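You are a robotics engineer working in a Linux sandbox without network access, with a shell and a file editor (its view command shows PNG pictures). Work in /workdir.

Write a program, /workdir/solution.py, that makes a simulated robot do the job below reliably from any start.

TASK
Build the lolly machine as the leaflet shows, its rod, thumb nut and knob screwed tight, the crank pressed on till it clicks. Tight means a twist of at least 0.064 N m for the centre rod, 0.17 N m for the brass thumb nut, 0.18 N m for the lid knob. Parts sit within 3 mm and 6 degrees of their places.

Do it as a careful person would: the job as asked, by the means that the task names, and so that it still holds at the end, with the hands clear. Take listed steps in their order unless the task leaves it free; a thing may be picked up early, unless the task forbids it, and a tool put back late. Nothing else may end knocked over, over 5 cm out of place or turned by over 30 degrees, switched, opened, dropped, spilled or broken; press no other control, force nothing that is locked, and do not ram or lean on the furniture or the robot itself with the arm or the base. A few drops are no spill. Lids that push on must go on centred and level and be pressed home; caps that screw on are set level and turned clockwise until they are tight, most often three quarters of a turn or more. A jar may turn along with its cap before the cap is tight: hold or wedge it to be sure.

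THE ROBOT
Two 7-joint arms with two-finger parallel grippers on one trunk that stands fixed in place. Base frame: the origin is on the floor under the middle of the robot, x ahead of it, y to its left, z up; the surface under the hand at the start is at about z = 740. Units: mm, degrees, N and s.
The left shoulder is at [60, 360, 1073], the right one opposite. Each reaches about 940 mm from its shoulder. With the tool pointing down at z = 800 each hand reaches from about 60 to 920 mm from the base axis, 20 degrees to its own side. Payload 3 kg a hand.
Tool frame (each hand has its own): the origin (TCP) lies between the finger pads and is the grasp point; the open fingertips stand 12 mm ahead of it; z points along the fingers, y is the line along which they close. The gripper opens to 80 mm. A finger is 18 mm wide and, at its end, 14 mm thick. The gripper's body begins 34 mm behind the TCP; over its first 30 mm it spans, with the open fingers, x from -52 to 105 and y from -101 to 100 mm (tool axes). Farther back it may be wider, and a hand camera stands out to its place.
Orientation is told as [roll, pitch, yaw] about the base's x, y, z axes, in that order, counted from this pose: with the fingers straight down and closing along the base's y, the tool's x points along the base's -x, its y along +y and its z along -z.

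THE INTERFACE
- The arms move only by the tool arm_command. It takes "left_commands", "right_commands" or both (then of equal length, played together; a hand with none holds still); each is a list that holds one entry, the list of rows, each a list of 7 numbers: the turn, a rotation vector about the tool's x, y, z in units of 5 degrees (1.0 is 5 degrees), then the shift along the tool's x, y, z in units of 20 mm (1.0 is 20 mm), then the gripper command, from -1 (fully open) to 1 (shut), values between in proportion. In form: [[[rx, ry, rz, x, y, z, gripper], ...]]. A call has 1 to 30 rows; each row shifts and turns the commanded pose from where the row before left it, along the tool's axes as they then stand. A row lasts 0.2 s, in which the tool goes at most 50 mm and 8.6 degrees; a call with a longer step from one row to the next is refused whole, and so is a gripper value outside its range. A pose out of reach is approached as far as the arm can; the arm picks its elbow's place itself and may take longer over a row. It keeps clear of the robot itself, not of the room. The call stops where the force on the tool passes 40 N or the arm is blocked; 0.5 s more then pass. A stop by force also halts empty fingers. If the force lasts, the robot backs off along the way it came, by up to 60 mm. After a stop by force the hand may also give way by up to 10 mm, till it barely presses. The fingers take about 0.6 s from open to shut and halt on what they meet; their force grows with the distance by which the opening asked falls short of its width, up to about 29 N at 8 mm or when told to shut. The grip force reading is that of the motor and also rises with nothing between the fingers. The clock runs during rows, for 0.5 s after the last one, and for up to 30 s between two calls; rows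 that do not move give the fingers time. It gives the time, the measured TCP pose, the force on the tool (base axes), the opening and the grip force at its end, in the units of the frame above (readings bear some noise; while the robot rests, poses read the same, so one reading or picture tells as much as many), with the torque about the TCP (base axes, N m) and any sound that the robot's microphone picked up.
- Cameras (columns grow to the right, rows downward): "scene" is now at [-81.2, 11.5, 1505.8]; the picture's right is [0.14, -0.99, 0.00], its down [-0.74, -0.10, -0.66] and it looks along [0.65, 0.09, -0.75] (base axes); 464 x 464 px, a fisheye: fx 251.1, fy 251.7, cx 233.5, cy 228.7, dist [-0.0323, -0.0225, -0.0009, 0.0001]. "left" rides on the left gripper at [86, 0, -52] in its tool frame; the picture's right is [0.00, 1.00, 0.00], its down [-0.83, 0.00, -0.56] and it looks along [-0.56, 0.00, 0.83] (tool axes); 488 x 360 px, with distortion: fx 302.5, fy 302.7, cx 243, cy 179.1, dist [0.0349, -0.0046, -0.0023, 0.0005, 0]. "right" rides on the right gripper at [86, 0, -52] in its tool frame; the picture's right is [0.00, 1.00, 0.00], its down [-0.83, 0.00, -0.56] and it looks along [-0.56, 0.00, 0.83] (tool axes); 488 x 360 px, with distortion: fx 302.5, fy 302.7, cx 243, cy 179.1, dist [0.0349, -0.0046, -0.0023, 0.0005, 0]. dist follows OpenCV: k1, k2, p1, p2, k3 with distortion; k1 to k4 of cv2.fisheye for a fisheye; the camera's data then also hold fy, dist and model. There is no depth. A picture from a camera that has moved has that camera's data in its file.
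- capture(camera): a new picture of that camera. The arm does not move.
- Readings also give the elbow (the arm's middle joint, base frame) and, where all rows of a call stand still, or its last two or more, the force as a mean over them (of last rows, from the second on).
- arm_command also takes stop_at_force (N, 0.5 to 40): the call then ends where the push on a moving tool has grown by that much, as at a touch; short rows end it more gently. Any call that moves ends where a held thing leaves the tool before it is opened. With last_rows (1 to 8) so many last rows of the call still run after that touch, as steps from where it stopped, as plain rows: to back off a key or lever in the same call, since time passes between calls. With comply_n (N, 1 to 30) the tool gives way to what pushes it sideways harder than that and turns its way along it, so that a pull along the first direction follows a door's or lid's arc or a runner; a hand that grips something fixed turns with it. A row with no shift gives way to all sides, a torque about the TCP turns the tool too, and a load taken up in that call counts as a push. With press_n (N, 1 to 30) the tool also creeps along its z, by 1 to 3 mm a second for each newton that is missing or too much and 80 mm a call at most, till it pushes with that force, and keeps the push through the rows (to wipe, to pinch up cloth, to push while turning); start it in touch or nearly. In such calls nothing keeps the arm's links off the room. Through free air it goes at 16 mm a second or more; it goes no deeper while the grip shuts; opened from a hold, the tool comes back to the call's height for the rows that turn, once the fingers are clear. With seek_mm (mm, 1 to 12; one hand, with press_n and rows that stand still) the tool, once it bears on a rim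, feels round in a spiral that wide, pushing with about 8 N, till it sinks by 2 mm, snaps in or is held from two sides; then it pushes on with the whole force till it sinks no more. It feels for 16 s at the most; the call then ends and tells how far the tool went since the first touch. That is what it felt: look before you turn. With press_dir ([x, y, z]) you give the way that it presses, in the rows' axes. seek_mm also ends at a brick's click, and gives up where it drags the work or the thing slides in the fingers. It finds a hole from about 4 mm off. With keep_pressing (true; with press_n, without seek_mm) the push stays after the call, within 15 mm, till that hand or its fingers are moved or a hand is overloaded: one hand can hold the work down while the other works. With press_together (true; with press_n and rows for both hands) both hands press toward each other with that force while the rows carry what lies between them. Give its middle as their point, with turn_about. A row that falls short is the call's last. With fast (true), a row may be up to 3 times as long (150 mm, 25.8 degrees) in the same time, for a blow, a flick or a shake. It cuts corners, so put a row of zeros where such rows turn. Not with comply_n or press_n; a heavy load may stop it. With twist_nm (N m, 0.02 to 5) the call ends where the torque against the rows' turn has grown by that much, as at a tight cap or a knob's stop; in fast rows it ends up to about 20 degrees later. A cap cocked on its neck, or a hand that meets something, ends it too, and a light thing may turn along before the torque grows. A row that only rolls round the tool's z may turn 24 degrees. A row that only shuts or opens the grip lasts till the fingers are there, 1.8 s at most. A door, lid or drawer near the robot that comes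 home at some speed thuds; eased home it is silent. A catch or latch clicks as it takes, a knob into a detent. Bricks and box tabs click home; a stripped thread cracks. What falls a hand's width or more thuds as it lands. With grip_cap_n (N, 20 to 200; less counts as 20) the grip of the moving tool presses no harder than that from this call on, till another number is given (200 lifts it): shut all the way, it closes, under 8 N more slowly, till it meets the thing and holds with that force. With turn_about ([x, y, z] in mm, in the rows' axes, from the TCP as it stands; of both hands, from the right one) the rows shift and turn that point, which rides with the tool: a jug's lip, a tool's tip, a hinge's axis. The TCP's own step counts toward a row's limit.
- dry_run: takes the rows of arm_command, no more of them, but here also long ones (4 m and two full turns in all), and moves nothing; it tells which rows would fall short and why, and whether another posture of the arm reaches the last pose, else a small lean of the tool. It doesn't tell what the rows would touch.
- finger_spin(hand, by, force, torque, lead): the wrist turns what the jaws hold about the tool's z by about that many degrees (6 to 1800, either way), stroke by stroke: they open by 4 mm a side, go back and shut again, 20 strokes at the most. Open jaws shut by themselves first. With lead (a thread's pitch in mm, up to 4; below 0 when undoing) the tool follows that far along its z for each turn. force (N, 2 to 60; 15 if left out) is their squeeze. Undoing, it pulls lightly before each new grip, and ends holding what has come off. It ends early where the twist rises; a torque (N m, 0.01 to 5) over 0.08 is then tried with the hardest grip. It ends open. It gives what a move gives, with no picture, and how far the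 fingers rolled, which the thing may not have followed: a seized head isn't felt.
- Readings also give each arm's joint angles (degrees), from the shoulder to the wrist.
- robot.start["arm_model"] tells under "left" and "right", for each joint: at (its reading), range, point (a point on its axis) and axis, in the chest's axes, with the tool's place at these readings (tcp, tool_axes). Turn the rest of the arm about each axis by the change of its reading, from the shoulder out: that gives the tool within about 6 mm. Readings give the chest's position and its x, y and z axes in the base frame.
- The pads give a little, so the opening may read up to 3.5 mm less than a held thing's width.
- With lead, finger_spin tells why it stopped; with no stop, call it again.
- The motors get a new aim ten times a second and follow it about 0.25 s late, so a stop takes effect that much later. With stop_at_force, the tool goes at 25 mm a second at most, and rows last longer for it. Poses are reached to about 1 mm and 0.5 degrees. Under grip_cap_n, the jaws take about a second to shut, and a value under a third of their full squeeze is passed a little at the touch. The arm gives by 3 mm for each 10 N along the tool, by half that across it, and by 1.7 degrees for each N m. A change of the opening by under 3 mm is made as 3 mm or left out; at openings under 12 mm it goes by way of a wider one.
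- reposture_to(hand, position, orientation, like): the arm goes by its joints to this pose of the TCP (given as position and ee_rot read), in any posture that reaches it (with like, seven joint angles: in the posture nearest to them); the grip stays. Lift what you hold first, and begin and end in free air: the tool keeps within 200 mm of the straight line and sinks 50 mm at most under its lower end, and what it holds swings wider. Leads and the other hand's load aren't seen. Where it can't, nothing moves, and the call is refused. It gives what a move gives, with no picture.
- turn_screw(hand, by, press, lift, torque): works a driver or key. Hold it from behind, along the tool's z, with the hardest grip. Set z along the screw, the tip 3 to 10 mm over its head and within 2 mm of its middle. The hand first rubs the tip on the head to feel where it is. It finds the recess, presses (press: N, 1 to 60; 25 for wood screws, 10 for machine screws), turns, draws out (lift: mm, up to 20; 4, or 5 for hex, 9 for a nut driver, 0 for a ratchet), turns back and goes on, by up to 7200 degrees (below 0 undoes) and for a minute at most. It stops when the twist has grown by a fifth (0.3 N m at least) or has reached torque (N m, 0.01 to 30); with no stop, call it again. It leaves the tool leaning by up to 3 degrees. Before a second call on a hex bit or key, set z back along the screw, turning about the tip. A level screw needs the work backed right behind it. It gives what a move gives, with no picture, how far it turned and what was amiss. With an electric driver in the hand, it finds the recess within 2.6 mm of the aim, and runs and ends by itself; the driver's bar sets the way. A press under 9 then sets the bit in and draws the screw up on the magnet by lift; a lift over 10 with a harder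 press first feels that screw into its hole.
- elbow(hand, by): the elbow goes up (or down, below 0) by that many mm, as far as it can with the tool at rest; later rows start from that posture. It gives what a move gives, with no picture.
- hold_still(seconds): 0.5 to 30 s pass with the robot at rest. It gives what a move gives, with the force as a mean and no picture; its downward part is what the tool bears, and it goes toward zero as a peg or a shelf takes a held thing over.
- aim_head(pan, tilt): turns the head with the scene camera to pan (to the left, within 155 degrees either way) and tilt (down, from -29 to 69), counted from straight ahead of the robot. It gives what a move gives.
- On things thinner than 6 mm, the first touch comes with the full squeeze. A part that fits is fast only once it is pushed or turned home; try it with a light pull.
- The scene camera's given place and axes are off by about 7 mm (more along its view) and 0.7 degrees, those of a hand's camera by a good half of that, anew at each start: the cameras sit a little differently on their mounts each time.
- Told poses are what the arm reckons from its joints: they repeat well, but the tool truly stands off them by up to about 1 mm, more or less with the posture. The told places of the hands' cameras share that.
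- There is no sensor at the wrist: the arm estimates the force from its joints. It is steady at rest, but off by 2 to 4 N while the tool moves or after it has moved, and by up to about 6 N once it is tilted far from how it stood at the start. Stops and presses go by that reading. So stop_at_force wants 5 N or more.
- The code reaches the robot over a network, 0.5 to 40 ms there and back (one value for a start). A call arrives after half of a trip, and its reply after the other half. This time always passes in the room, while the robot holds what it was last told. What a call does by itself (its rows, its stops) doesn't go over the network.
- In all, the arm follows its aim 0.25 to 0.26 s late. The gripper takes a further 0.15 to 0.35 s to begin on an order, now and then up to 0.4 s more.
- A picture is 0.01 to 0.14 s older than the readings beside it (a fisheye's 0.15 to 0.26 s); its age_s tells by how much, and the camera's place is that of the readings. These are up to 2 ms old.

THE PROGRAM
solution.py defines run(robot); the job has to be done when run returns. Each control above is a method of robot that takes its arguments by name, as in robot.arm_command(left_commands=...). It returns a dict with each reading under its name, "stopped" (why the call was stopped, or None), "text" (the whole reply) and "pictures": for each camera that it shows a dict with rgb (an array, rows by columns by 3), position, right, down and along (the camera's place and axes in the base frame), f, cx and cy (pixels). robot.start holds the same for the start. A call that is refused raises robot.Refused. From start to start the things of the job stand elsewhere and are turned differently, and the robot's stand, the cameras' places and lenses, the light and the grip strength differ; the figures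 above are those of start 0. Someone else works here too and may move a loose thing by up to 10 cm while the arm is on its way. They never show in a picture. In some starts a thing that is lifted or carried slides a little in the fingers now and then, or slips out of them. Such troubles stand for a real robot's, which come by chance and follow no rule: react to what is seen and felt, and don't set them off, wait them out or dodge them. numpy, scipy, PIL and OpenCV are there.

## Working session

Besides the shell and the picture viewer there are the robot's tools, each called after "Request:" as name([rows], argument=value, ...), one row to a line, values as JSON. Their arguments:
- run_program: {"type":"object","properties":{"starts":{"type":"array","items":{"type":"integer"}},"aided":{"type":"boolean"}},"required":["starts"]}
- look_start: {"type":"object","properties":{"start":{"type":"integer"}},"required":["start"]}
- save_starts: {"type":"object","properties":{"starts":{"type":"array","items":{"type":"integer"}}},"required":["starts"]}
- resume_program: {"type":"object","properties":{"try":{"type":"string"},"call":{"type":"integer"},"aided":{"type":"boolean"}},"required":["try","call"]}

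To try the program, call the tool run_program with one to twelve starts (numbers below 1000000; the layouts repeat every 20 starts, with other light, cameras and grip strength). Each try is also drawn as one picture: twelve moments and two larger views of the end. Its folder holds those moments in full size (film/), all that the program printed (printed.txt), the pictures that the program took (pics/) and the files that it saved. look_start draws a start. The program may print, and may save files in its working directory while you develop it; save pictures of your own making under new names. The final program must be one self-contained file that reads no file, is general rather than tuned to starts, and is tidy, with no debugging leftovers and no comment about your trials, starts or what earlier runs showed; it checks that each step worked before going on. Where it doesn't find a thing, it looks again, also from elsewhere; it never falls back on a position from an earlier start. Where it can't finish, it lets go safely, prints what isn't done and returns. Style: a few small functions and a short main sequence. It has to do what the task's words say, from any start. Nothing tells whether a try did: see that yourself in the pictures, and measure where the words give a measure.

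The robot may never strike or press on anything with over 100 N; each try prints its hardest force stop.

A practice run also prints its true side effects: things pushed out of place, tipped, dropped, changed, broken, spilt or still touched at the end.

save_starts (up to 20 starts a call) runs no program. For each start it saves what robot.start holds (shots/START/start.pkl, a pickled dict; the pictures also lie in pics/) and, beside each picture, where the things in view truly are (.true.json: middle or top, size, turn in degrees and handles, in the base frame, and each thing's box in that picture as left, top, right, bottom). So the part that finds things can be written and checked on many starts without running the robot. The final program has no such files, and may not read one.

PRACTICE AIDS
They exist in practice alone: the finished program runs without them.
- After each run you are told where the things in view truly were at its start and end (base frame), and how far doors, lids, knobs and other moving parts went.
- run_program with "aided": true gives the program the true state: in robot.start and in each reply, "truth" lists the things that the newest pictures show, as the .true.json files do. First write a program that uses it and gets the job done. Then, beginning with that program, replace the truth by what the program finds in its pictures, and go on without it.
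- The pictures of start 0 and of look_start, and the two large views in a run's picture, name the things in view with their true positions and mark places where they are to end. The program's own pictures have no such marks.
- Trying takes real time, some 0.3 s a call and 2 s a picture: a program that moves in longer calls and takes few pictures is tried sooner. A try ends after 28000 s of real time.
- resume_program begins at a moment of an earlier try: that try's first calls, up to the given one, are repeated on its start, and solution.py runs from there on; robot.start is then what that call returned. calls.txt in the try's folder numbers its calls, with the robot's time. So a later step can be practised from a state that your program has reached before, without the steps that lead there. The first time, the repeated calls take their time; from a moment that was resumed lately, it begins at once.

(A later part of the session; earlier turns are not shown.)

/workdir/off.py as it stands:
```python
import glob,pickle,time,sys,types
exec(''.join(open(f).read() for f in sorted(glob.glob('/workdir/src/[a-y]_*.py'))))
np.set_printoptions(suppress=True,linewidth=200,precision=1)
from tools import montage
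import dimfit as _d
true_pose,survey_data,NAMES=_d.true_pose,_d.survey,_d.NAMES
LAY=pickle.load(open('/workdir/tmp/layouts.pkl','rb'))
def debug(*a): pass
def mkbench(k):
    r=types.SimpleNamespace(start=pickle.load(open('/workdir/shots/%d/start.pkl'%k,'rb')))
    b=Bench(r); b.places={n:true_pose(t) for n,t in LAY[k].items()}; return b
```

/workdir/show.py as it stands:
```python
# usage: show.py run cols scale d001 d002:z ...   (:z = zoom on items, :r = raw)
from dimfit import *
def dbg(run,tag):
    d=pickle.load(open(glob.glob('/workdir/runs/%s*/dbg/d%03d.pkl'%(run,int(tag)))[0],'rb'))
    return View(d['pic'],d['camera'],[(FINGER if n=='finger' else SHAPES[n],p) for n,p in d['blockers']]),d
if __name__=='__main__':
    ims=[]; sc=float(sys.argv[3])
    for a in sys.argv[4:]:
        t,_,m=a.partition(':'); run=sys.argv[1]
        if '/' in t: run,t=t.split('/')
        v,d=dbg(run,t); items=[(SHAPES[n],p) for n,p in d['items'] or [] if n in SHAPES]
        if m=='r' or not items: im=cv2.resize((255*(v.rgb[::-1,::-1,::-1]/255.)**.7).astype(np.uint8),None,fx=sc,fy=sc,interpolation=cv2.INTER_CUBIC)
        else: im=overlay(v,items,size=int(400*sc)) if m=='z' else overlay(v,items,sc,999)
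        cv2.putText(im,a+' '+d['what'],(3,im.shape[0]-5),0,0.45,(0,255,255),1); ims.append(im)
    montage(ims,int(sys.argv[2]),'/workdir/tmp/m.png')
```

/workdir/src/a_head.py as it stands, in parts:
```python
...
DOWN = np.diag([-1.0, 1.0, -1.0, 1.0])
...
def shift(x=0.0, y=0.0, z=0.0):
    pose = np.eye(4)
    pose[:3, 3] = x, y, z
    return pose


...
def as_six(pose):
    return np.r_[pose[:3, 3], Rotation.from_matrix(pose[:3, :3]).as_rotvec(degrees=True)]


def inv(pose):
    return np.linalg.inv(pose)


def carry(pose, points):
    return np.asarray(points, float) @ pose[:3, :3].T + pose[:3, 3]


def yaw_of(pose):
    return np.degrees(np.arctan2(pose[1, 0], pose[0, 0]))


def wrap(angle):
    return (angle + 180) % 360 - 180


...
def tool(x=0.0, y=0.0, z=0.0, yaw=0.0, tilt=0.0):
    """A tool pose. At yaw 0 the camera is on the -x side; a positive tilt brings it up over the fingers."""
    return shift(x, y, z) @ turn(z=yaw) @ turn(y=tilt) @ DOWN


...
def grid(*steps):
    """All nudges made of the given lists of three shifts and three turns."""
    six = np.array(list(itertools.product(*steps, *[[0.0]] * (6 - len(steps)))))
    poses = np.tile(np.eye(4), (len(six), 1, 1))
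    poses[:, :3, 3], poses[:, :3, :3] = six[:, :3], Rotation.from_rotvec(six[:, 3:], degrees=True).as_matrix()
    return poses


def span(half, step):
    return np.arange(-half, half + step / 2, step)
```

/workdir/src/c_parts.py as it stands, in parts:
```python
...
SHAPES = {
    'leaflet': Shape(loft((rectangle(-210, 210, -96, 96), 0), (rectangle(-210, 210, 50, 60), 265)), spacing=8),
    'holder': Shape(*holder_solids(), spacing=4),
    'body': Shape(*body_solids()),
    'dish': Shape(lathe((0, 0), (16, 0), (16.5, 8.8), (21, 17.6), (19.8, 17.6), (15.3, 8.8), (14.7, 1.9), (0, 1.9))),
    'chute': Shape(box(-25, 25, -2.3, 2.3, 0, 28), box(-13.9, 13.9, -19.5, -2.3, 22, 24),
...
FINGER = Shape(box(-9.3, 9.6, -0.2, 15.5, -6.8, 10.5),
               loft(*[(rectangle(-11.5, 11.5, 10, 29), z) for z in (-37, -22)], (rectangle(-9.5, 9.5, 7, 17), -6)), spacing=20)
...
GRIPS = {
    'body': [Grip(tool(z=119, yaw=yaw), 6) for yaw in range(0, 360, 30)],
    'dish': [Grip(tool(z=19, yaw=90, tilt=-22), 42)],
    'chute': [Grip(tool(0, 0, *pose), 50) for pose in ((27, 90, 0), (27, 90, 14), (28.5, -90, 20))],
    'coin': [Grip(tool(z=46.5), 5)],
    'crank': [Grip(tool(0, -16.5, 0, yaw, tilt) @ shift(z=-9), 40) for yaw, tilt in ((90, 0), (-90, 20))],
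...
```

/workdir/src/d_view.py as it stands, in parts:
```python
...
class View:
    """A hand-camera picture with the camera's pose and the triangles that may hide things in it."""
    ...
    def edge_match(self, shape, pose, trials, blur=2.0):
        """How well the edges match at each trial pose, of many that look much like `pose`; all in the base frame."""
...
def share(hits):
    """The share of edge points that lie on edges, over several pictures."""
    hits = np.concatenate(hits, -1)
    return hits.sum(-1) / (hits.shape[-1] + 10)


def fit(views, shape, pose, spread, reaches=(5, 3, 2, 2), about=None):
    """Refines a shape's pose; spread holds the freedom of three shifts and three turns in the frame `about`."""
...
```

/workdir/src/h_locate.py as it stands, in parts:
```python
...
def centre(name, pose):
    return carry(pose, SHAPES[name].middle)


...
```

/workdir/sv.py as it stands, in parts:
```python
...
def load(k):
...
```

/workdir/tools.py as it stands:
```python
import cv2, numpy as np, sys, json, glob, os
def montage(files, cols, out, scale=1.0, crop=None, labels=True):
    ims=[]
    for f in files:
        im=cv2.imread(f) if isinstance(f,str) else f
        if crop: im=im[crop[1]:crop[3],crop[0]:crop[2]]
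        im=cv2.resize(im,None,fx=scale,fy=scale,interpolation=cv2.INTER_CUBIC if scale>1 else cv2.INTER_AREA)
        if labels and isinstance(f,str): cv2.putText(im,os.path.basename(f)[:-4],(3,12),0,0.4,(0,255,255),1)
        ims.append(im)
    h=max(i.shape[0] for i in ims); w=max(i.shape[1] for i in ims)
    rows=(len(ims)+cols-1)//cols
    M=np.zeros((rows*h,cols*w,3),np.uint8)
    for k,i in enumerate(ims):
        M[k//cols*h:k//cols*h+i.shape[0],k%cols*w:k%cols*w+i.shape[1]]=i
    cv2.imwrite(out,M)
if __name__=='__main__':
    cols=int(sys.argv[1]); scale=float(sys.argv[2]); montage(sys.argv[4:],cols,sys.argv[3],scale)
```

```bash
cd /workdir && grep -h -E "(load|set down|gripped) body|site|tight" runs/034*/log.txt | cut -c1-140 | head -50; for s in 103 104 105 106 107 108; do grep -m1 'TRUTH body' runs/034_start$s/log.txt; done; python3 show.py 034_start100 3 1 9 10 11 034_start101/9 034_start101/10 034_start101/11
```

```text
[59 79s] site   [499.11  32.65] -58.27 [530.  60.] -45.0 89.0
[75 130s] site   [538.54 -29.01] -57.11 [590.  75.] -60.0 44.16
[88 172s] gripped body  5.4 6 [-0.6 -0.4  1.1]
[93 177s] load body d010 [ 1.97  0.49 -0.01  0.72 -8.48 -0.33] 0.4 5.4
[94 179s] set down body  [ 1.15  1.01  7.5   0.3  -0.06 -0.04] [  0.5   1.2 -11.7]
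[59 79s] site   [627.49  -6.41] -87.99 [530.  75.] -60.0 25.0
[77 133s] site   [558.34  49.65] -88.84 [530.  75.] -60.0 25.0
[92 180s] gripped body  5.2 6 [-0.6 -2.   0.9]
[97 185s] load body d010 [ 0.68  0.26  0.   -0.17  0.36  1.77] 0.15 6.3
[98 186s] set down body  [ 1.45 -0.4  20.21 -0.35 -0.52 -0.37] [ 0.7 -2.3 -6.3]
[45 63s] site   [731.9  -67.34] 52.53 [695. -30.] -60.0 70.04
[60 112s] gripped body  5.4 6 [ 0.1 -0.8  1.5]
[65 119s] load body d003 [ 0.89  0.15  0.    0.06 -0.11 -0.84] 0.13 5.4
[66 121s] set down body  [ 0.37  0.59  1.5  -0.09  0.05 -0.16] [-1.4 -1.4 -9.4]
[177 326s] tight travel right  4
[225 387s] tight travel right  4
[351 556s] tight travel right  4
[59 78s] site   [ 727.06 -257.95] -101.36 [ 620. -240.] -120.0 36.79
[72 120s] gripped body  5.3 6 [ 1.5 -1.   0.1]
[77 125s] load body d006 [ 1.61 -0.17  1.02  0.28 -6.58 -3.48] 0.56 5.3
[78 127s] set down body  [-0.05  0.5  10.16  0.38 -0.01  0.07] [ -0.6  -1.4 -12.9]
[45 62s] site   [617.02  -6.51] -43.23 [650. -30.] -45.0 25.04
[66 92s] site   [572.    44.24] -41.09 [635. -15.] -45.0 25.06
[79 113s] gripped body  5.3 6 [0.3 1.2 0.5]
[84 118s] load body d008 [ 0.36  0.03 -0.99  0.38 -3.79  0.83] 0.55 5.3
[85 120s] set down body  [ 0.69 -0.32  0.81 -0.27 -0.17 -0.35] [ -0.1   0.5 -11.5]
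[71 90s] site   [688.13 -84.12] -99.32 [635. -30.] -120.0 89.0
[84 133s] gripped body  5.3 6 [-1.2  0.8  0. ]
[89 137s] load body d009 [-0.6  -0.2  -0.01 -0.2  -3.24  0.09] 0.46 5.3
[90 139s] set down body  [ 0.45 -0.39 -0.63 -0.5  -0.06  0.  ] [ -0.2   2.9 -11.1]
[702 1191s] TROUBLE the nut does not get tight  
[45 60s] site   [532.2  -55.79] -101.85 [545. -60.] -30.0 25.0
[58 82s] gripped body  5.3 6 [1.5 0.1 0.3]
[63 88s] load body d003 [ 0.17 -0.04  0.99  0.02 -3.52 -0.49] 0.6 5.3
[64 90s] set down body  [ 0.24 -1.22  0.13 -0.22 -0.03  0.3 ] [  0.3   0.9 -10.4]
[59 75s] site   [495.96  32.45] 60.56 [560.   0.] -45.0 27.32
[72 95s] gripped body  5.3 6 [0.3 2.5 0.4]
[77 101s] load body d006 [ 1.12  0.25  0.    0.22 -6.34 -1.73] 0.34 5.3
[78 104s] set down body  [ 0.66  0.54  1.02  0.01 -0.26 -0.06] [ -0.2   1.3 -10.6]
[72 127s] TRUTH body [  7.03 -25.55  58.  ] yaw 12.79 tilt 0 [  0. 117.] @ 72
[84 133s] TRUTH body [  4.3  -26.05  58.  ] yaw 8.24 tilt 0 [  0. 117.] @ 84
[91 126s] TRUTH body [ -0.42 -26.59  58.  ] yaw 0.29 tilt 0 [  0. 117.] @ 91
[96 145s] TRUTH body [  0.1  -27.67  58.  ] yaw -0.49 tilt 0 [  0. 117.] @ 96
[70 96s] TRUTH body [ -0.53 -26.36  58.  ] yaw -0.04 tilt 0 [  0. 117.] @ 70
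[84 110s] TRUTH body [  0.36 -26.47  58.  ] yaw 2.27 tilt 0 [  0. 117.] @ 84
```

View /workdir/tmp/m.png

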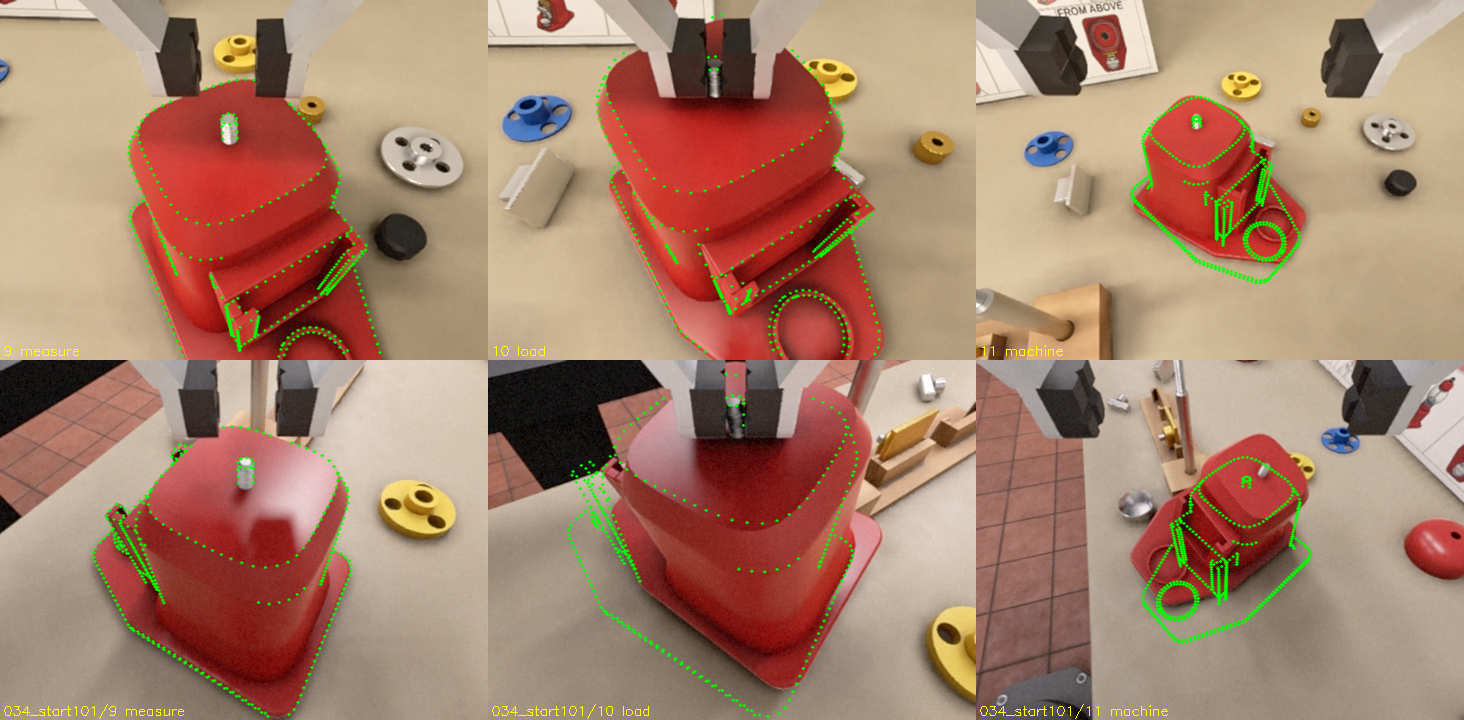

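```bash
cd /workdir && cat > dbgs.py <<'E'
from off import *
import os
def dbgs(pat,what=None,name=None):
    for f in sorted(glob.glob('/workdir/runs/%s*/dbg/d*.pkl'%pat)):
        d=pickle.load(open(f,'rb'))
        if (what is None or d['what']==what) and (name is None or d['items'] and d['items'][-1][0]==name):
            yield f.split('/')[3]+'/'+f[-7:-4],mkview(d),d
def mkview(d): return View(d['pic'],d['camera'],[(FINGER if n=='finger' else SHAPES[n],p) for n,p in d['blockers']])
def one(run,k):
    d=pickle.load(open(glob.glob('/workdir/runs/%s*/dbg/d%03d.pkl'%(run,k))[0],'rb')); return mkview(d),d
def toolpose(v):
    a,b=v.blockers[0][1],v.blockers[1][1]; T=a.copy(); T[:3,3]=(a[:3,3]+b[:3,3])/2; return T
E
cat > tmp/s2.py <<'E'
from dbgs import *
for f,v,d in dbgs('03[34]','load','body'):
    r,k=f.split('/'); v0,d0=one(r,int(k)-1); B0=d0['items'][0][1]; T0=shift(z=-25)@toolpose(v0); T=toolpose(v)
    g=yaw_of(inv(B0)@T0@DOWN); nom=T@inv(tool(z=119,yaw=round(g/30)*30)); about=nom@shift(z=112); best=(None,0)
    tr=about@grid([0],[0],[0],span(24,2),span(24,2),span(30,2))@inv(about)@nom
    m=share([v.edge_match(SHAPES['body'],nom,tr)])
    for i in np.argsort(-m)[:3]:
        best=max(best,fit([v],SHAPES['body'],tr[i],(1,1,1,3,3,3),(8,5,3,2,2),about),key=lambda e:e[1])
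    print(f,'grip yaw',round(g),'turned',round(wrap(yaw_of(T)-yaw_of(T0))),'in body axes',as_six(inv(about)@best[0]@inv(nom)@about),round(best[1],2))
E
python3 - < tmp/s2.py
```

```text
033_start100/006 grip yaw -150 turned 14 in body axes [-0.11 -0.08 -0.57  2.11 -3.28  2.55] 0.68
033_start101/006 grip yaw 90 turned -17 in body axes [-0.05  0.36 -0.8   6.63 -0.14  0.55] 0.59
034_start100/010 grip yaw 60 turned -3 in body axes [-0.02 -0.11 -1.15  5.74 -3.44  2.89] 0.64
034_start101/010 grip yaw -150 turned 29 in body axes [ 0.24  0.14 -0.81  3.32  9.67 -7.25] 0.57
034_start103/003 grip yaw 30 turned -112 in body axes [-0.27  0.33 -1.2   1.05 -2.32 13.22] 0.55
034_start104/006 grip yaw 90 turned -18 in body axes [ 0.09 -0.56 -1.33  6.39 -0.2   3.86] 0.63
034_start105/008 grip yaw 120 turned -4 in body axes [-0.09  0.17  0.82  3.44  1.57 -0.87] 0.55
034_start106/009 grip yaw 120 turned -21 in body axes [-0.31  0.66  0.53  2.93  1.88 -0.01] 0.5
034_start107/003 grip yaw 30 turned 71 in body axes [ 0.01  0.   -0.44  1.86 -3.09  0.45] 0.66
034_start108/006 grip yaw 60 turned -106 in body axes [ 0.05  0.01 -0.4   4.76 -2.75  3.8 ] 0.62
```

```bash
cd /workdir && ./lr 034_start105 228 280 | grep -v refit; ./lr 034_start108 232 285 | grep -v refit;  ./lr 034_start106 640 705 | grep -v refit
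```

```text
[228 286s] measure crank d034 [ 0.89  0.16 -0.04 -0.   -0.58 -2.33] 0.59 0.59 []
[231 289s] measure crank d035 [-0.68  0.05 -0.02  0.    0.1   0.41] 0.59 0.6 []
[237 295s] gripped crank  38.9 40 [-0.8 -0.4  0.6]
[242 303s] load crank d036 [-5.03  0.01  3.07  0.08 -2.1  -0.02] 0.7 38.9
[242 303s] machine  d037 [ 0.79  0.02 -0.38] 0.59 530 [0.51 0.75 0.41 0.22]
[243 304s] brace   44.68 [ -0.8   56.78  76.67 -68.94   0.    57.85]
[248 313s] load crank d038 [-0.15  0.21 -0.   -0.23  0.71 -0.25] 0.59 38.9
[248 313s] machine  d039 [-0.29 -0.21  0.18] 0.53 457 [0.41 0.72 0.25 0.23]
[253 317s] push   [-0.11 -9.33 -0.43] [-0.22  0.06 -1.3 ]
[254 318s] push   [-0.08 -6.92 -0.23] [ 0.27  0.3  -0.4 ]
[255 318s] push   [-0.39 -5.73 -0.73] [-0.98 -0.19 -0.3 ]
[256 319s] push   [ 0.15 -3.65 -0.33] [-1.04 -0.4  -0.7 ]
[257 320s] push   [ 0.11 -1.18 -0.13] [-0.23 -1.14 -0.6 ]
[258 320s] push   [ 0.23 -0.79 -0.31] [-0.02 -5.52  1.2 ]
[259 321s] push   [ 0.15 -0.77 -0.38] [-0.24 -9.78  2.8 ]
[260 322s] push   [ 0.37  1.34 -0.42] [  0.   -12.03   3.7 ]
[261 323s] push   [ 0.49  2.53 -0.46] [  0.1  -14.15   2.2 ]
[262 323s] push   [ 0.84  3.3  -0.6 ] [ -0.34 -15.24   2.2 ]
[263 324s] push   [ 1.3   5.59 -0.5 ] [ -0.78 -16.46   1.8 ]
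[264 325s] push   [ 1.5   7.26 -0.47] [  0.51 -18.31   1.  ]
[265 326s] push   [ 1.48  7.8  -0.51] [  0.21 -20.87   3.8 ]
[266 326s] push   [ 1.55  9.   -0.51] [  0.69 -22.12   5.6 ]
[267 327s] push   [ 1.99 10.26 -0.48] [ -0.44 -25.01   6.1 ]
[268 328s] push   [ 1.96 11.67 -0.48] [  0.13 -26.75   6.3 ]
[278 341s] machine  d040 [-1.8  -0.81  2.48] 0.58 839 [0.64 0.73 0.46 0.34 0.2 ]
[278 341s] inspect crank d041 [-0.    0.    0.42 -0.05  0.01  0.  ] 0.19
[278 341s] TROUBLE the crank is not in its place  
[232 278s] gripped crank  38.9 40 [0.2 0.6 0.5]
[237 285s] load crank d036 [-5.19 -0.15  3.01  0.42 -2.81 -0.23] 0.63 38.9
[237 285s] machine  d037 [-0.34  0.92  0.04] 0.52 536 [0.42 0.73 0.29 0.2 ]
[241 288s] brace   43.58 [  0.23  56.78  77.02 -30.13  48.63  88.77]
[246 297s] load crank d038 [-0.17 -0.02  0.    0.17  0.27 -0.07] 0.63 38.9
[246 297s] machine  d039 [-0.32  0.59  0.11] 0.5 438 [0.32 0.66 0.38 0.33]
[250 300s] push   [-0.16 -9.52  0.14] [-0.19  0.74 -1.1 ]
[251 300s] push   [ 0.01 -7.62  0.24] [-1.06  0.06 -0.3 ]
[252 301s] push   [ 0.62 -5.13 -0.06] [-1.1  -0.22 -0.8 ]
[253 302s] push   [ 0.1  -3.    0.54] [-0.75  0.81 -0.5 ]
[254 303s] push   [-0.11 -1.9   0.24] [-1.9   0.17 -0.1 ]
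[255 303s] push   [-0.06 -1.64  0.1 ] [-1.85 -4.97 -0.3 ]
[256 304s] push   [ 0.06 -0.16  0.2 ] [-2.22 -9.05  4.1 ]
[257 305s] push   [0.4  1.34 0.17] [ -1.11 -10.34   4.8 ]
[258 306s] push   [0.29 2.1  0.09] [ -0.22 -11.8    3.6 ]
[259 306s] push   [ 0.18  3.54 -0.01] [  0.01 -13.9    6.  ]
[260 307s] push   [ 0.28  4.86 -0.05] [ -1.42 -17.28   7.1 ]
[261 308s] push   [0.53 5.85 0.38] [  0.69 -19.19   5.9 ]
[262 308s] push   [0.58 7.7  0.08] [  0.08 -21.68   7.5 ]
[263 309s] push   [0.52 8.92 0.58] [ -0.34 -22.77   7.1 ]
[264 310s] push   [-0.15 14.96 -1.13] [ -1.2  -10.54   0.6 ]
[265 310s] push   [-0.03 15.28 -1.67] [ -1.73 -15.25   1.  ]
[275 323s] machine  d040 [ 0.93 -0.54 -0.44] 0.51 832 [0.59 0.49 0.41 0.4  0.24]
[275 323s] inspect crank d041 [-0.   -0.   -1.12  0.05  0.1   0.  ] 0.36
[275 323s] TROUBLE the crank is not in its place  
[279 325s] machine  d042 [ 0.34 -0.06 -0.05] 0.44 919 [0.48 0.44 0.29 0.4 ]
[279 325s] inspect crank d043 [-0.01  0.    0.19  0.13 -0.05  0.  ] 0.4
[279 325s] FAILED unfastened
[282 327s] snap  d044
[284 328s] snap  d045
[285 328s] TRUTH rod [-142.03   80.38   98.  ] yaw -52.78 tilt 0 [  6. 190.] @ 285
[640 947s]    > arm_command stopped in row 3 (right hand): TOUCH
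[640 947s] lowered nut  [-0.46 -0.52 33.79] [-1.2 -0.5 -0.4]
[641 963s]    > arm_command the right tool went since the first touch: [-2.2, 9.0, 0.0]
[642 964s]    > arm_command stopped in row 3 (right hand): TOUCH
[642 964s] lowered nut  [-6.8  -7.21  6.29] [-1.8 -0.1  3.3]
[643 1006s]    > finger_spin fingers rolled: 720.0 | strokes: 5
[643 1006s] spun nut  [ -6.44  -5.57   4.5    1.39  -0.86 108.17] 43.1
[645 1007s] machine  d123 [-0.7  -0.21 -3.86] 0.16 816 [0.17 0.   0.32 0.22 0.13 0.14 0.   0.   0.   0.   0.1  0.14]
[650 1063s]    > finger_spin fingers rolled: 720.0 | strokes: 5
[650 1063s] spun nut  [ -5.8   -5.89   0.8   -0.36   0.52 112.14] 44.9
[652 1064s] machine  d124 [ 0.51 -0.81 -0.04] 0.19 887 [0.27 0.12 0.14 0.11 0.21 0.15 0.   0.   0.   0.   0.14 0.16]
[657 1140s]    > finger_spin fingers rolled: 692.0 | strokes: 7 | stopped: the twist at the wrist rose to the torque asked for
[657 1140s] spun nut  [  -6.02   -4.42   -3.      1.11   -1.05 -176.52] -22.4
[659 1140s] machine  d125 [-0.17 -0.09  1.35] 0.18 894 [0.24 0.24 0.18 0.15 0.15 0.1  0.   0.   0.   0.   0.09 0.19]
[663 1160s]    > finger_spin fingers rolled: 28.0 | strokes: 1 | stopped: the grip shut on nothing
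[663 1160s] spun nut  [ -0.28  -2.39  -4.9   -0.76  -0.1  172.03] -12.7
[665 1160s] machine  d126 [-0.47  0.37  0.51] 0.1 916 [0.06 0.04 0.31 0.2  0.12 0.11 0.   0.   0.   0.   0.06 0.09]
[670 1166s]    > finger_spin fingers rolled: 0.0 | strokes: 0 | stopped: the jaws are shut, and hold nothing
[670 1166s] spun nut  [  1.37  -0.5   -5.2   -0.42   0.48 171.42] -13.2
[672 1166s] machine  d127 [-0.51  0.91  0.04] 0.11 913 [0.06 0.09 0.33 0.21 0.13 0.   0.   0.   0.   0.   0.06 0.11]
[677 1171s]    > finger_spin fingers rolled: 0.0 | strokes: 0 | stopped: the jaws are shut, and hold nothing
[677 1171s] spun nut  [  1.13  -0.19  -4.1    0.08  -0.91 171.38] -12.7
[679 1172s] machine  d128 [ 0.12  0.66 -1.81] 0.12 908 [0.06 0.07 0.2  0.3  0.19 0.   0.   0.   0.   0.   0.07 0.13]
[684 1177s]    > finger_spin fingers rolled: 0.0 | strokes: 0 | stopped: the jaws are shut, and hold nothing
[684 1177s] spun nut  [  1.41  -0.34  -4.    -0.27   0.62 173.19] -13.3
[686 1178s] machine  d129 [-0.42  0.99 -0.83] 0.11 892 [0.04 0.11 0.27 0.18 0.18 0.   0.   0.   0.   0.   0.05 0.12]
[689 1182s]    > finger_spin fingers rolled: 0.0 | strokes: 0 | stopped: the jaws are shut, and hold nothing
[689 1182s] spun nut  [  1.8   -0.16  -3.6    0.46   0.13 174.02] -13.3
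[691 1182s] machine  d130 [-0.6   1.22 -0.52] 0.12 907 [0.08 0.14 0.11 0.23 0.24 0.   0.   0.   0.   0.   0.06 0.1 ]
[696 1188s]    > finger_spin fingers rolled: 0.0 | strokes: 0 | stopped: the jaws are shut, and hold nothing
[696 1188s] spun nut  [  2.16  -0.32  -3.     0.12  -0.77 174.54] -13.0
[698 1188s] machine  d131 [-0.48  0.33 -1.7 ] 0.13 907 [0.06 0.3  0.01 0.2  0.3  0.01 0.   0.   0.   0.   0.07 0.08]
[702 1191s] TROUBLE the nut does not get tight  
```

```bash
cd /workdir && cat > tmp/s3.py <<'E'
from dbgs import *
rows=collections.defaultdict(list); last=None
for f,v,d in dbgs(os.environ.get('R','03[34]'),'load'):
    n,p=d['items'][0]; T=toolpose(v); t=d['truth'].get(n)
    if n=='body' or (f[:-4],n)==last or t['call']<max(x['call'] for x in d['truth'].values()): continue
    last=(f[:-4],n)
    g=min(GRIPS[n],key=lambda g:np.linalg.norm(as_six(inv(T)@p@g.pose)))
    true=carry(inv(T),t['centre']); nom=centre(n,inv(g.pose)); est=centre(n,inv(T)@p)
    rows[n].append('%s true-nom %s est-true %s tilt %d'%(f[1:3]+f[9:],true-nom,est-true,t['tilt']))
for n in rows:
    print(n); print('\n'.join('  '+r for r in rows[n]))
E
python3 - < tmp/s3.py
```

```text
dish
  33101/010 true-nom [-1.32 -0.19  0.43] est-true [ 1.65  0.31 -0.44] tilt 0
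  34100/014 true-nom [-0.19 -0.58 -0.89] est-true [ 1.33  0.62 -0.1 ] tilt 0
  34101/014 true-nom [-1.04 -0.55  0.96] est-true [ 1.72  0.5  -0.98] tilt 0
  34103/007 true-nom [-1.65 -0.01  0.23] est-true [ 1.59 -0.16 -0.27] tilt 0
  34104/010 true-nom [-0.42 -0.57  1.14] est-true [ 0.33  0.55 -1.17] tilt 0
  34105/012 true-nom [-0.82 -0.25  0.86] est-true [ 1.07  0.12 -0.87] tilt 0
  34106/013 true-nom [-2.3  -0.65  0.28] est-true [ 2.21  0.47 -0.27] tilt 0
  34107/007 true-nom [-0.92 -0.47  0.26] est-true [ 1.55  0.57 -0.27] tilt 0
  34108/010 true-nom [-0.27  0.25  0.11] est-true [ 1.54 -0.27 -1.13] tilt 0
chute
  33101/018 true-nom [-0.36  0.03 -0.33] est-true [-0.37  0.01  0.39] tilt 0
  34101/026 true-nom [-0.95  0.65  0.79] est-true [ 0.85 -0.65 -0.54] tilt 1
  34104/048 true-nom [ 0.45  0.09 -0.89] est-true [-0.39 -0.36  0.97] tilt 0
  34105/020 true-nom [-0.83  0.34 -0.53] est-true [ 0.81 -0.62  0.19] tilt 0
  34106/021 true-nom [-0.68  0.91 -0.18] est-true [ 1.35 -0.67 -0.44] tilt 0
  34107/017 true-nom [-0.62 -0.21 -0.14] est-true [0.45 0.24 0.4 ] tilt 0
  34108/020 true-nom [0.33 0.04 0.96] est-true [ 0.36  0.06 -1.37] tilt 0
coin
  33101/026 true-nom [ 0.81 -0.68  0.02] est-true [-0.63  0.69 -0.02] tilt 89
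  34104/056 true-nom [-0.53  0.2  -0.1 ] est-true [ 0.26 -0.21  0.1 ] tilt 90
  34105/028 true-nom [ 0.24  0.09 -1.38] est-true [-0.6  -0.07  1.38] tilt 90
  34106/029 true-nom [0.07 0.04 0.13] est-true [-2.97 -0.03  3.86] tilt 89
  34108/028 true-nom [0.9  0.9  0.33] est-true [-1.79 -0.92 -0.34] tilt 90
crank
  33101/034 true-nom [0.43 0.62 0.12] est-true [-0.77 -0.67  0.12] tilt 90
  34105/036 true-nom [ 0.79  0.68 -0.7 ] est-true [-6.14 -0.68  3.57] tilt 90
  34106/037 true-nom [-1.11  0.46 -3.28] est-true [ 0.39 -0.28 -0.34] tilt 103
  34108/036 true-nom [-0.06  0.52 -0.21] est-true [-5.56 -0.71  2.94] tilt 90
rod
  33101/042 true-nom [ 0.75  0.41 -0.5 ] est-true [-0.57 -0.64  0.49] tilt 1
  34106/051 true-nom [-0.16  0.09  0.3 ] est-true [ 0.75 -0.07 -0.31] tilt 1
bowl
  33101/056 true-nom [-0.23 -1.8  -0.84] est-true [-0.14  0.57 -0.22] tilt 0
  34106/063 true-nom [-1.26 -0.51 -1.92] est-true [-0.02 -0.26  0.78] tilt 1
rotor
  33101/064 true-nom [ 0.84 -0.37  1.36] est-true [ 0.72  0.44 -1.5 ] tilt 0
  34106/071 true-nom [ 0.05 -0.18  0.44] est-true [ 1.35  0.13 -1.79] tilt 0
guard
  33101/076 true-nom [ 0.09 -0.51 -0.23] est-true [-0.68  0.38  0.3 ] tilt 0
  34106/079 true-nom [-0.16  0.33  0.25] est-true [ 0.49 -0.32 -0.17] tilt 0
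seat
  33101/088 true-nom [ 2.64 -0.13 -0.72] est-true [-1.54 -0.48 -0.44] tilt 3
  34106/089 true-nom [1.03 0.03 1.21] est-true [ 0.71 -0.41 -0.34] tilt 0
globe
  33101/096 true-nom [-0.65 -0.44  0.9 ] est-true [ 1.04  0.31 -0.86] tilt 0
  34106/097 true-nom [-2.85  0.66  1.48] est-true [ 1.37 -0.57 -0.6 ] tilt 0
plate
  34106/109 true-nom [-0.16 -0.11 -0.15] est-true [ 1.76 -0.06  0.16] tilt 0
nut
  34106/117 true-nom [ 0.34 -0.01 -0.9 ] est-true [-1.12 -0.17  0.9 ] tilt 0
```

```bash
cd /workdir && for s in 033_start101 034_start105 034_start106 034_start108 034_start104; do grep -B1 -E "load (crank|coin)" runs/$s/log.txt | grep -v '^--' | cut -c1-110 | paste - - | sed 's/  */ /g'; done; python3 show.py 034_start105 4 1 36:z 034_start108/36:z 034_start106/37:z 033_start101/34:z 034_start106/29:z 034_start104/56:z 034_start104/58:z 034_start104/60:z
```

```text
[188 253s] refit 0.52 0.55 [-3.4 -0.04 4.01 0.01 2.13 0. ]	[188 253s] load coin d026 [-0.38 0.01 0. 0. 1.37 -0. ] 0.52 4.5
[194 257s] refit 0.42 0.5 [-3.28 -0.06 3.95 0. 2.43 -0. ]	[194 257s] load coin d028 [-0.1 -0.02 0. 0. -0.13 -0.01] 0.42 4.5
[234 301s] refit 0.56 0.49 [ -6.33 -0.12 7.35 0.02 -13.09 0.26]	[234 301s] load crank d034 [-0.75 -0.03 -0. 0.11 2.58 0.01] 0.56 39.2
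[243 315s] refit 0.59 0.55 [ -4.55 -0.57 5.84 0.42 -17.49 0.59]	[243 315s] load crank d036 [ 0.07 0.16 0. -0.1 3.99 -0.18] 0.59 39.2
[194 248s] refit 0.53 0.58 [-4.76 -0.11 4.96 0.01 2.57 -0.01]	[194 248s] load coin d028 [-0.45 0.02 0. 0. 0.21 -0. ] 0.53 4.6
[200 252s] refit 0.47 0.55 [-5.45 -0.12 5.07 0.01 4.01 -0.01]	[200 252s] load coin d030 [-5.49 -0.1 5.08 0.01 3.94 -0.01] 0.55 4.6
[242 303s] refit 0.61 0.7 [-3.84 0.08 3.14 -0.59 -3.13 0.32]	[242 303s] load crank d036 [-5.03 0.01 3.07 0.08 -2.1 -0.02] 0.7 38.9
[248 313s] refit 0.59 0.59 [-0. -0. -0. 0. 0. 0.]	[248 313s] load crank d038 [-0.15 0.21 -0. -0.23 0.71 -0.25] 0.59 38.9
[312 379s] refit 0.58 0.67 [-4.42 -0.02 4.06 0.23 -5.53 -0.19]	[312 379s] load crank d049 [-5.69 0.12 3.94 -0.28 -3.6 -0. ] 0.67 38.9
[321 391s] refit 0.52 0.52 [-0. 0. 0. -0. -0. 0.]	[321 391s] load crank d051 [-0.47 0.11 -0. -0.44 0.68 0.03] 0.52 38.9
[409 485s] refit 0.49 0.58 [-4.48 0.09 3.93 -0.6 -5.15 0.24]	[409 485s] load crank d069 [-5.15 -0.02 3.87 -0.12 -4.28 0.26] 0.58 38.9
[418 497s] refit 0.56 0.62 [ 0.74 0.03 -2.06 -0.21 5.95 0.06]	[418 497s] load crank d071 [-0.66 0.21 -0. -0.11 1.66 -0.24] 0.56 38.9
[506 602s] refit 0.49 0.58 [-3.36 0.07 3.03 -0.19 -3.92 -0.04]	[506 602s] load crank d089 [-4.51 0.05 2.95 0.31 -3.57 -0.25] 0.58 38.9
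[515 614s] refit 0.58 0.52 [-1.38 -0.12 1.03 0.17 -2.16 0.14]	[515 614s] load crank d091 [-0.68 0.29 -0.01 -0.47 2.2 -0.19] 0.58 38.9
[194 260s] refit 0.37 0.47 [-3.68 -0.01 4.01 0. 2.34 -0. ]	[194 260s] load coin d029 [-4.37 0.01 4.04 -0. 3.58 0. ] 0.47 4.4
[200 264s] refit 0.51 0.51 [-0. -0. 0. 0. 0. 0.]	[200 264s] load coin d031 [-0. -0.08 0. 0.01 0.21 -0.01] 0.51 4.4
[240 313s] refit 0.35 0.37 [-8.33 0.05 5.04 -1.17 -3.14 0.16]	[240 313s] load crank d037 [-0.04 0.23 -0. 0.47 3.36 0.17] 0.35 39.1
[275 361s] refit 0.59 0.63 [-2.65 -0.2 1.09 0.06 3.42 0.18]	[275 361s] load crank d043 [-1.6 0.13 -0.01 0.28 -0.78 -0.38] 0.59 39.0
[284 375s] refit 0.54 0.48 [-3.19 0.09 2.03 -0. -0.86 -0.12]	[284 375s] load crank d045 [-0.98 -0.16 -0. 0.13 4.05 0.09] 0.54 39.0
[189 232s] refit 0.52 0.55 [-5.74 0.01 8.08 -0. 5.32 0.01]	[189 232s] load coin d028 [-0.39 -0.03 0. 0. -1.21 -0.01] 0.52 4.5
[195 236s] refit 0.54 0.66 [-4.35 -0. 5.82 0. 6.83 0. ]	[195 236s] load coin d030 [-5.07 0.03 5.91 -0. 4.94 0. ] 0.66 4.5
[237 285s] refit 0.5 0.63 [-3.99 -0.11 3.1 1.14 -3.76 -0.68]	[237 285s] load crank d036 [-5.19 -0.15 3.01 0.42 -2.81 -0.23] 0.63 38.9
[246 297s] refit 0.63 0.63 [ 0. -0. 0. -0. -0. -0.]	[246 297s] load crank d038 [-0.17 -0.02 0. 0.17 0.27 -0.07] 0.63 38.9
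[330 655s] refit 0.47 0.54 [-4.65 0.11 5.92 -0.01 1.56 0.01]	[330 655s] load coin d056 [-0.58 -0. -0. -0. 0.76 -0. ] 0.47 4.6
[336 659s] refit 0.45 0.55 [-5.59 0.11 6.05 -0.01 3.4 0.01]	[336 659s] load coin d058 [-5.64 0.09 6.05 -0.01 3.48 0. ] 0.55 4.6
[354 674s] refit 0.6 0.65 [-0.16 0.03 -0.98 -0. 1.78 0. ]	[354 674s] load coin d060 [ 0.46 -0. -0. 0. 1.37 0. ] 0.6 4.6
[372 689s] refit 0.56 0.63 [-1.6 0.03 -1.95 -0. 5.45 -0. ]	[372 689s] load coin d062 [ 0.38 -0.04 -0. 0.01 1.32 -0. ] 0.56 4.6
[392 709s] refit 0.38 0.44 [-1.83 0.12 -2.01 -0.02 6.34 0.01]	[392 709s] load coin d064 [-0.05 -0.11 -0. 0.01 -0.62 -0.01] 0.38 4.6
```

View /workdir/tmp/m.png

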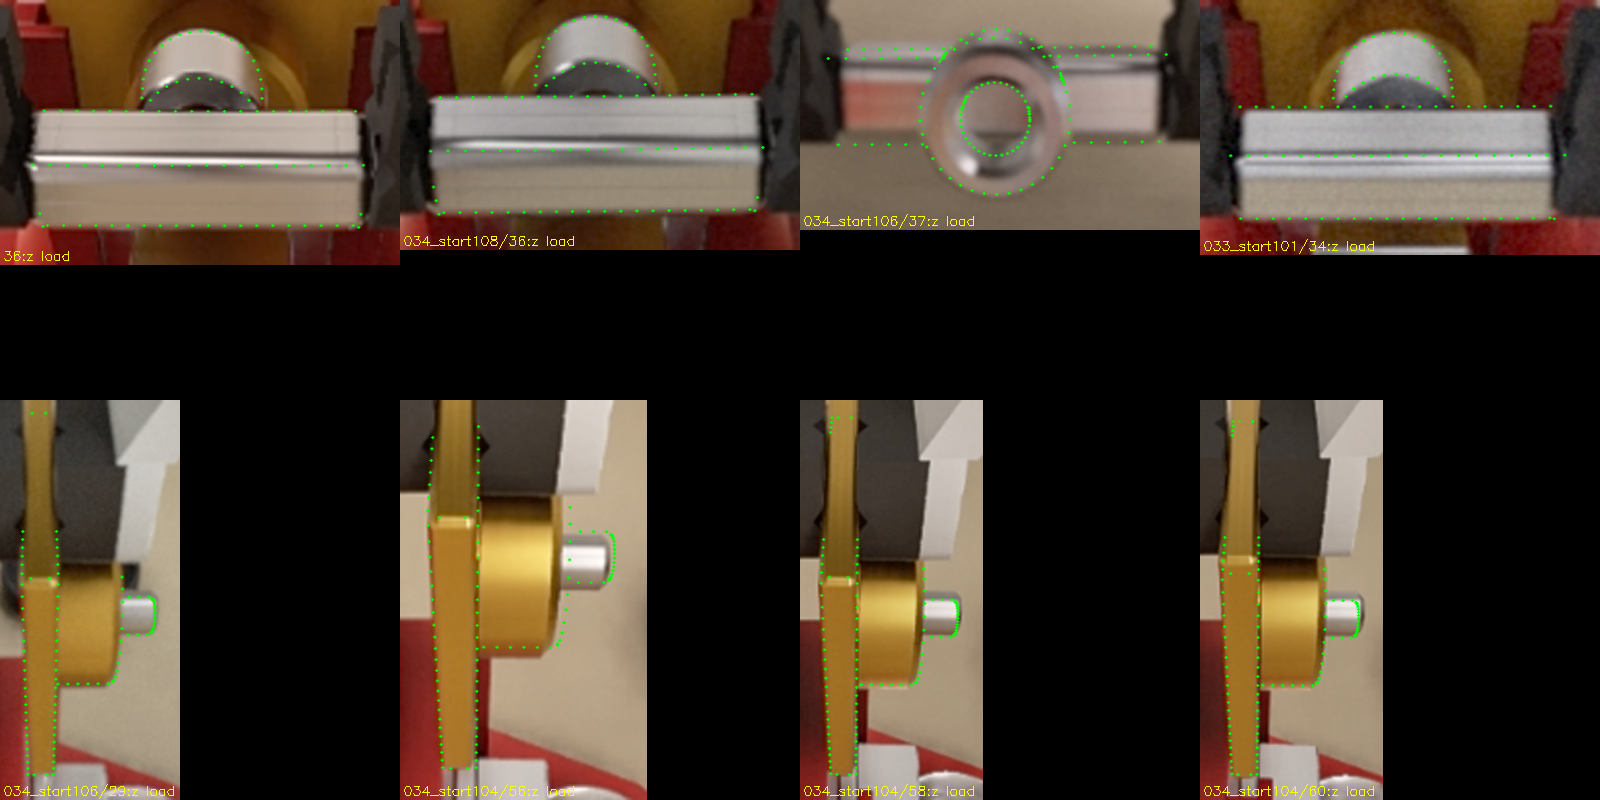

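```bash
cd /workdir && cat dimfit.py; python3 -c "
import json
for t in json.load(open('/workdir/shots/0/pics/000_scene.true.json')) if 0 else []: pass
import pickle
L=pickle.load(open('/workdir/tmp/layouts.pkl','rb'))[0]
for n,t in L.items(): print(n,{k:v for k,v in t.items() if k not in('name','box')})
"
```

```text
# offline: fit model dimensions
import sys
exec(open('src/a_head.py').read()+open('src/b_shape.py').read()+open('src/c_parts.py').read()+open('src/d_view.py').read())
import meas, geo
from tools import montage
np.set_printoptions(suppress=True,linewidth=170,precision=2)
def cam(p):
    T=np.eye(4); u,_,vt=np.linalg.svd(geo.RM(p)); T[:3,:3]=u@vt; T[:3,3]=p['position']; return T
def V(n,d='runs/004_start0/'):
    p=meas.pic(n,d); return View(p,cam(p))
def overlay(view,items,scale=4,pad=12,gamma=0.7,size=None,camera=None):
    px=[]
    for i,(s,p) in enumerate(items):
        px.append(view.edge_points(s,inv(view.camera)@p,[(t,inv(view.camera)@q) for j,(t,q) in enumerate(list(items)+view.blockers) if j!=i])[1])
    px=np.concatenate(px)
    if len(px)==0: px=np.array([[0,0],[487,359.]])
    lo=np.maximum(px.min(0).astype(int)-pad,0); hi=np.minimum(px.max(0).astype(int)+pad,view.size)
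    if size: scale=size/max(hi-lo)
    im=view.rgb[lo[1]:hi[1],lo[0]:hi[0],::-1]; im=(255*(im/255.)**gamma).astype(np.uint8)
    im=cv2.resize(im,None,fx=scale,fy=scale,interpolation=cv2.INTER_CUBIC)
    for u in (px-lo+0.5)*scale-0.5: cv2.circle(im,(int(u[0]*16),int(u[1]*16)),14,(0,255,0),-1,cv2.LINE_AA,4)
    return np.ascontiguousarray(im[::-1,::-1])
class Lin:
    """shape whose points depend linearly on dims (topology frozen)"""
    def __init__(s,make,d0,keys,spacing=2.0):
        import builtins
        s.base=Shape(*make(**d0),spacing=spacing); s.D=[]
        rec=[]; orig=np.repeat
        def pts(d):
            # re-sample with the base counts
            out=[]; tr=[]
            for r0,r1 in zip(make(**d0),make(**d)):
                es=[]
                for rings in (r0,r1):
                    f=np.roll(rings,-1,1); a,b,c,dd=rings[:-1],f[:-1],f[1:],rings[1:]
                    n=unit(np.cross(c-a,dd-b)); first=0 if np.allclose(r0[0],r0[-1]) else 1
                    es.append(np.concatenate([np.stack([a,b,n,np.roll(n,1,0)],-2)[first:].reshape(-1,4,3),np.stack([a,dd,n,np.roll(n,1,1)],-2).reshape(-1,4,3)]))
                e,e1=es; L=np.linalg.norm(e[:,1]-e[:,0],axis=1); fl=(e[:,2]*e[:,3]).sum(1)
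                cnt=np.where((L>1e-6)&(fl<0.9999),np.maximum(np.round(L/spacing),1),0).astype(int)
                w=np.repeat(np.arange(len(e)),cnt); al=(np.arange(len(w))-np.repeat(np.cumsum(cnt)-cnt,cnt)+0.5)/cnt[w]
                out.append(e1[w,0]+(e1[w,1]-e1[w,0])*al[:,None])
            return np.concatenate(out)
        for k in keys: s.D.append((pts({**d0,k:d0[k]+0.01})-s.base.points)/0.01)
    def at(s,v):
        import copy
        b=copy.copy(s.base); b.points=s.base.points+np.tensordot(v,np.array(s.D),1) if len(v) else b.points; return b
def adjust2(scene,spread,reaches):
    spread=np.asarray(spread,float); x=np.zeros(len(spread))
    for reach in reaches:
        E=scene(x); PE=[scene(x+0.01*e) for e in np.eye(len(x))]; parts=[]
        for k,(view,sh,pose) in enumerate(E):
            sight=unit(inv(pose)[:3,3]-sh.points); fc=np.einsum('nij,nj->ni',sh.normals,sight)>.02; ct=fc[:,0]!=fc[:,1]
            seen=np.flatnonzero(ct|(fc[:,0]&sh.sharp)); seen=seen[view.inside(view.lens(carry(pose,sh.points[seen])))]
            sd=unit(np.cross(sight,sh.tangents)); jut=(sh.corners*sd).sum(1,keepdims=True)*ct[:,None]; ins=-(jut-np.sign(jut))*sd
            pts=lambda s:(s.points+s.rounding*ins)[seen]
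            bl=[(s,inv(view.camera)@p) for s,p in view.blockers]
            seen=seen[~hidden(carry(pose,(sh.points+.2*sh.corners)[seen]),[(sh,pose),*bl])]
            px=view.lens(carry(pose,pts(sh))); n=unit((view.lens(carry(pose,pts(sh)+.1*sh.tangents[seen]))-px)[:,::-1]*(1,-1))
            J=np.stack([((view.lens(carry(P[k][2],pts(P[k][1])))-px)*n).sum(1)*100 for P in PE],1)
            parts.append((*view.nearest_edges(px,n,reach),J))
        o,w,J=map(np.concatenate,zip(*parts)); st=np.zeros(len(x))
        for width in np.geomspace(reach/2,reach/4,6):
            W=J.T*w/(1+((J@st-o)/width)**2)**2; st=np.linalg.solve(W@J+np.diag(spread**-2),W@o-x/spread**2)
        x=x+st
    return x,[(w*(abs(J@st-o)<.8)).sum()/max(len(o),15) for o,w,J in parts]
def dimfit(make,d0,keys,groups,rounds=3,pose_spread=(3,3,0.3,0,0,3),view_spread=0.25,reach=(4,3,2),dspread=1.5,spacing=2.0):
    """groups: list of (views,pose)"""
    d=dict(d0); poses=[g[1] for g in groups]; free=np.flatnonzero(pose_spread)
    nv=sum(len(g[0]) for g in groups)
    for it in range(rounds):
        L=Lin(make,d,keys,spacing); nk=len(keys)
        def P(v,i):
            six=np.zeros(6); six[free]=v[nk+i*len(free):nk+(i+1)*len(free)]; return poses[i]@nudge(six)
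        def scene(v):
            sh=L.at(v[:nk]); sh.rounding=d.get('rd',0)+(v[keys.index('rd')] if 'rd' in keys else 0); out=[]; k=nk+len(groups)*len(free)
            for i,(views,_) in enumerate(groups):
                for w in views:
                    out.append((w,sh,inv(shift(*v[k:k+3])@w.camera)@P(v,i))); k+=3
            return out
        v,sh=adjust2(scene,np.r_[[dspread]*nk,np.tile(np.array(pose_spread)[free],len(groups)),[view_spread/4]*(3*nv)],reach if it==0 else (2,2))
        sc=scene(v)
        for k,x in zip(keys,v): d[k]=round(d[k]+x,2)
        poses=[P(v,i) for i in range(len(groups))]
    print({k:float(d[k]) for k in d}); print('  shares',np.array(sh),'pose',[as_six(p) for p in poses],'vshift',abs(v[-3*nv:]).max().round(2))
    return d,poses

from layouts import NAMES
import pickle,glob,time
DOWN=np.diag([-1.,1,-1,1])
def true_pose(t):
    n=NAMES[t['name']]; c=t['centre']; b=shift(*c)@turn(z=t['yaw'])
    if n=='body': return on_table(*c[:2],t['yaw'])@shift(0,27)
    if n=='chute': return shift(*c[:2],751.7)@turn(z=t['yaw'])@turn(x=16)@shift(0,9,-14)
    if n=='coin': return shift(*c[:2],770.5)@turn(z=t['yaw'])@turn(x=t['tilt']-90)@shift(0,10,-23)
    if n=='crank': return b@turn(x=14)@shift(0,11,0)
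    if n=='rod': return shift(*c[:2],746)
    return on_table(*c[:2],t['yaw'])
def survey(k): return pickle.load(open(glob.glob('/workdir/runs/00[789]_start%d/survey.pkl'%(k+20))[0],'rb'))
body {'centre': [476.0, 20.0, 798.0], 'size': [116.0, 170.0, 117.0], 'yaw': -58.0, 'tilt': 0, 'foot_top_z': [740.0, 857.0]}
dish {'centre': [497.0, 468.0, 749.0], 'size': [42.0, 41.0, 18.0], 'yaw': -68.0, 'tilt': 0, 'foot_top_z': [740.0, 758.0]}
chute {'centre': [622.0, 211.0, 752.0], 'size': [50.0, 22.0, 28.0], 'yaw': 173.0, 'tilt': 16, 'foot_top_z': [735.0, 768.0]}
coin {'centre': [475.0, 291.0, 771.0], 'size': [50.0, 46.0, 24.0], 'yaw': -92.0, 'tilt': 92, 'foot_top_z': [747.0, 794.0]}
bowl {'centre': [622.0, 395.0, 757.0], 'size': [65.0, 65.0, 33.0], 'yaw': -34.0, 'tilt': 0, 'foot_top_z': [740.0, 773.0]}
rotor {'centre': [748.0, -17.0, 750.0], 'size': [55.0, 55.0, 20.0], 'yaw': 176.0, 'tilt': 0, 'foot_top_z': [740.0, 760.0]}
guard {'centre': [701.0, 242.0, 749.0], 'size': [55.0, 55.0, 17.0], 'yaw': 65.0, 'tilt': 0, 'foot_top_z': [740.0, 757.0]}
seat {'centre': [387.0, -187.0, 748.0], 'size': [68.0, 68.0, 16.0], 'yaw': 73.0, 'tilt': 0, 'foot_top_z': [740.0, 756.0]}
globe {'centre': [507.0, -395.0, 790.0], 'size': [100.0, 100.0, 100.0], 'yaw': 104.0, 'tilt': 0, 'foot_top_z': [740.0, 840.0]}
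plate {'centre': [617.0, -169.0, 749.0], 'size': [60.0, 60.0, 17.0], 'yaw': -135.0, 'tilt': 0, 'foot_top_z': [740.0, 757.0]}
lid {'centre': [372.0, -322.0, 756.0], 'size': [68.0, 68.0, 32.0], 'yaw': 22.0, 'tilt': 0, 'foot_top_z': [740.0, 772.0]}
crank {'centre': [641.0, -6.0, 748.0], 'size': [40.0, 16.0, 22.0], 'yaw': 41.0, 'tilt': 104, 'foot_top_z': [737.0, 758.0]}
rod {'centre': [480.0, 205.0, 838.0], 'size': [12.0, 12.0, 184.0], 'yaw': -92.0, 'tilt': 0, 'foot_top_z': [746.0, 930.0]}
nut {'centre': [664.0, -86.0, 747.0], 'size': [24.0, 24.0, 14.0], 'yaw': 147.0, 'tilt': 0, 'foot_top_z': [740.0, 754.0]}
knob {'centre': [543.0, -134.0, 751.0], 'size': [28.0, 28.0, 21.0], 'yaw': 8.0, 'tilt': 0, 'foot_top_z': [740.0, 761.0]}
holder {'centre': [483.0, 300.0, 757.0], 'size': [240.0, 60.0, 35.0], 'yaw': -92.0, 'tilt': 0, 'foot_top_z': [740.0, 775.0]}
leaflet {'centre': [900.0, 306.0, 873.0], 'size': [420.0, 193.0, 265.0], 'yaw': -88.0, 'tilt': 0, 'foot_top_z': [740.0, 1005.0]}
```

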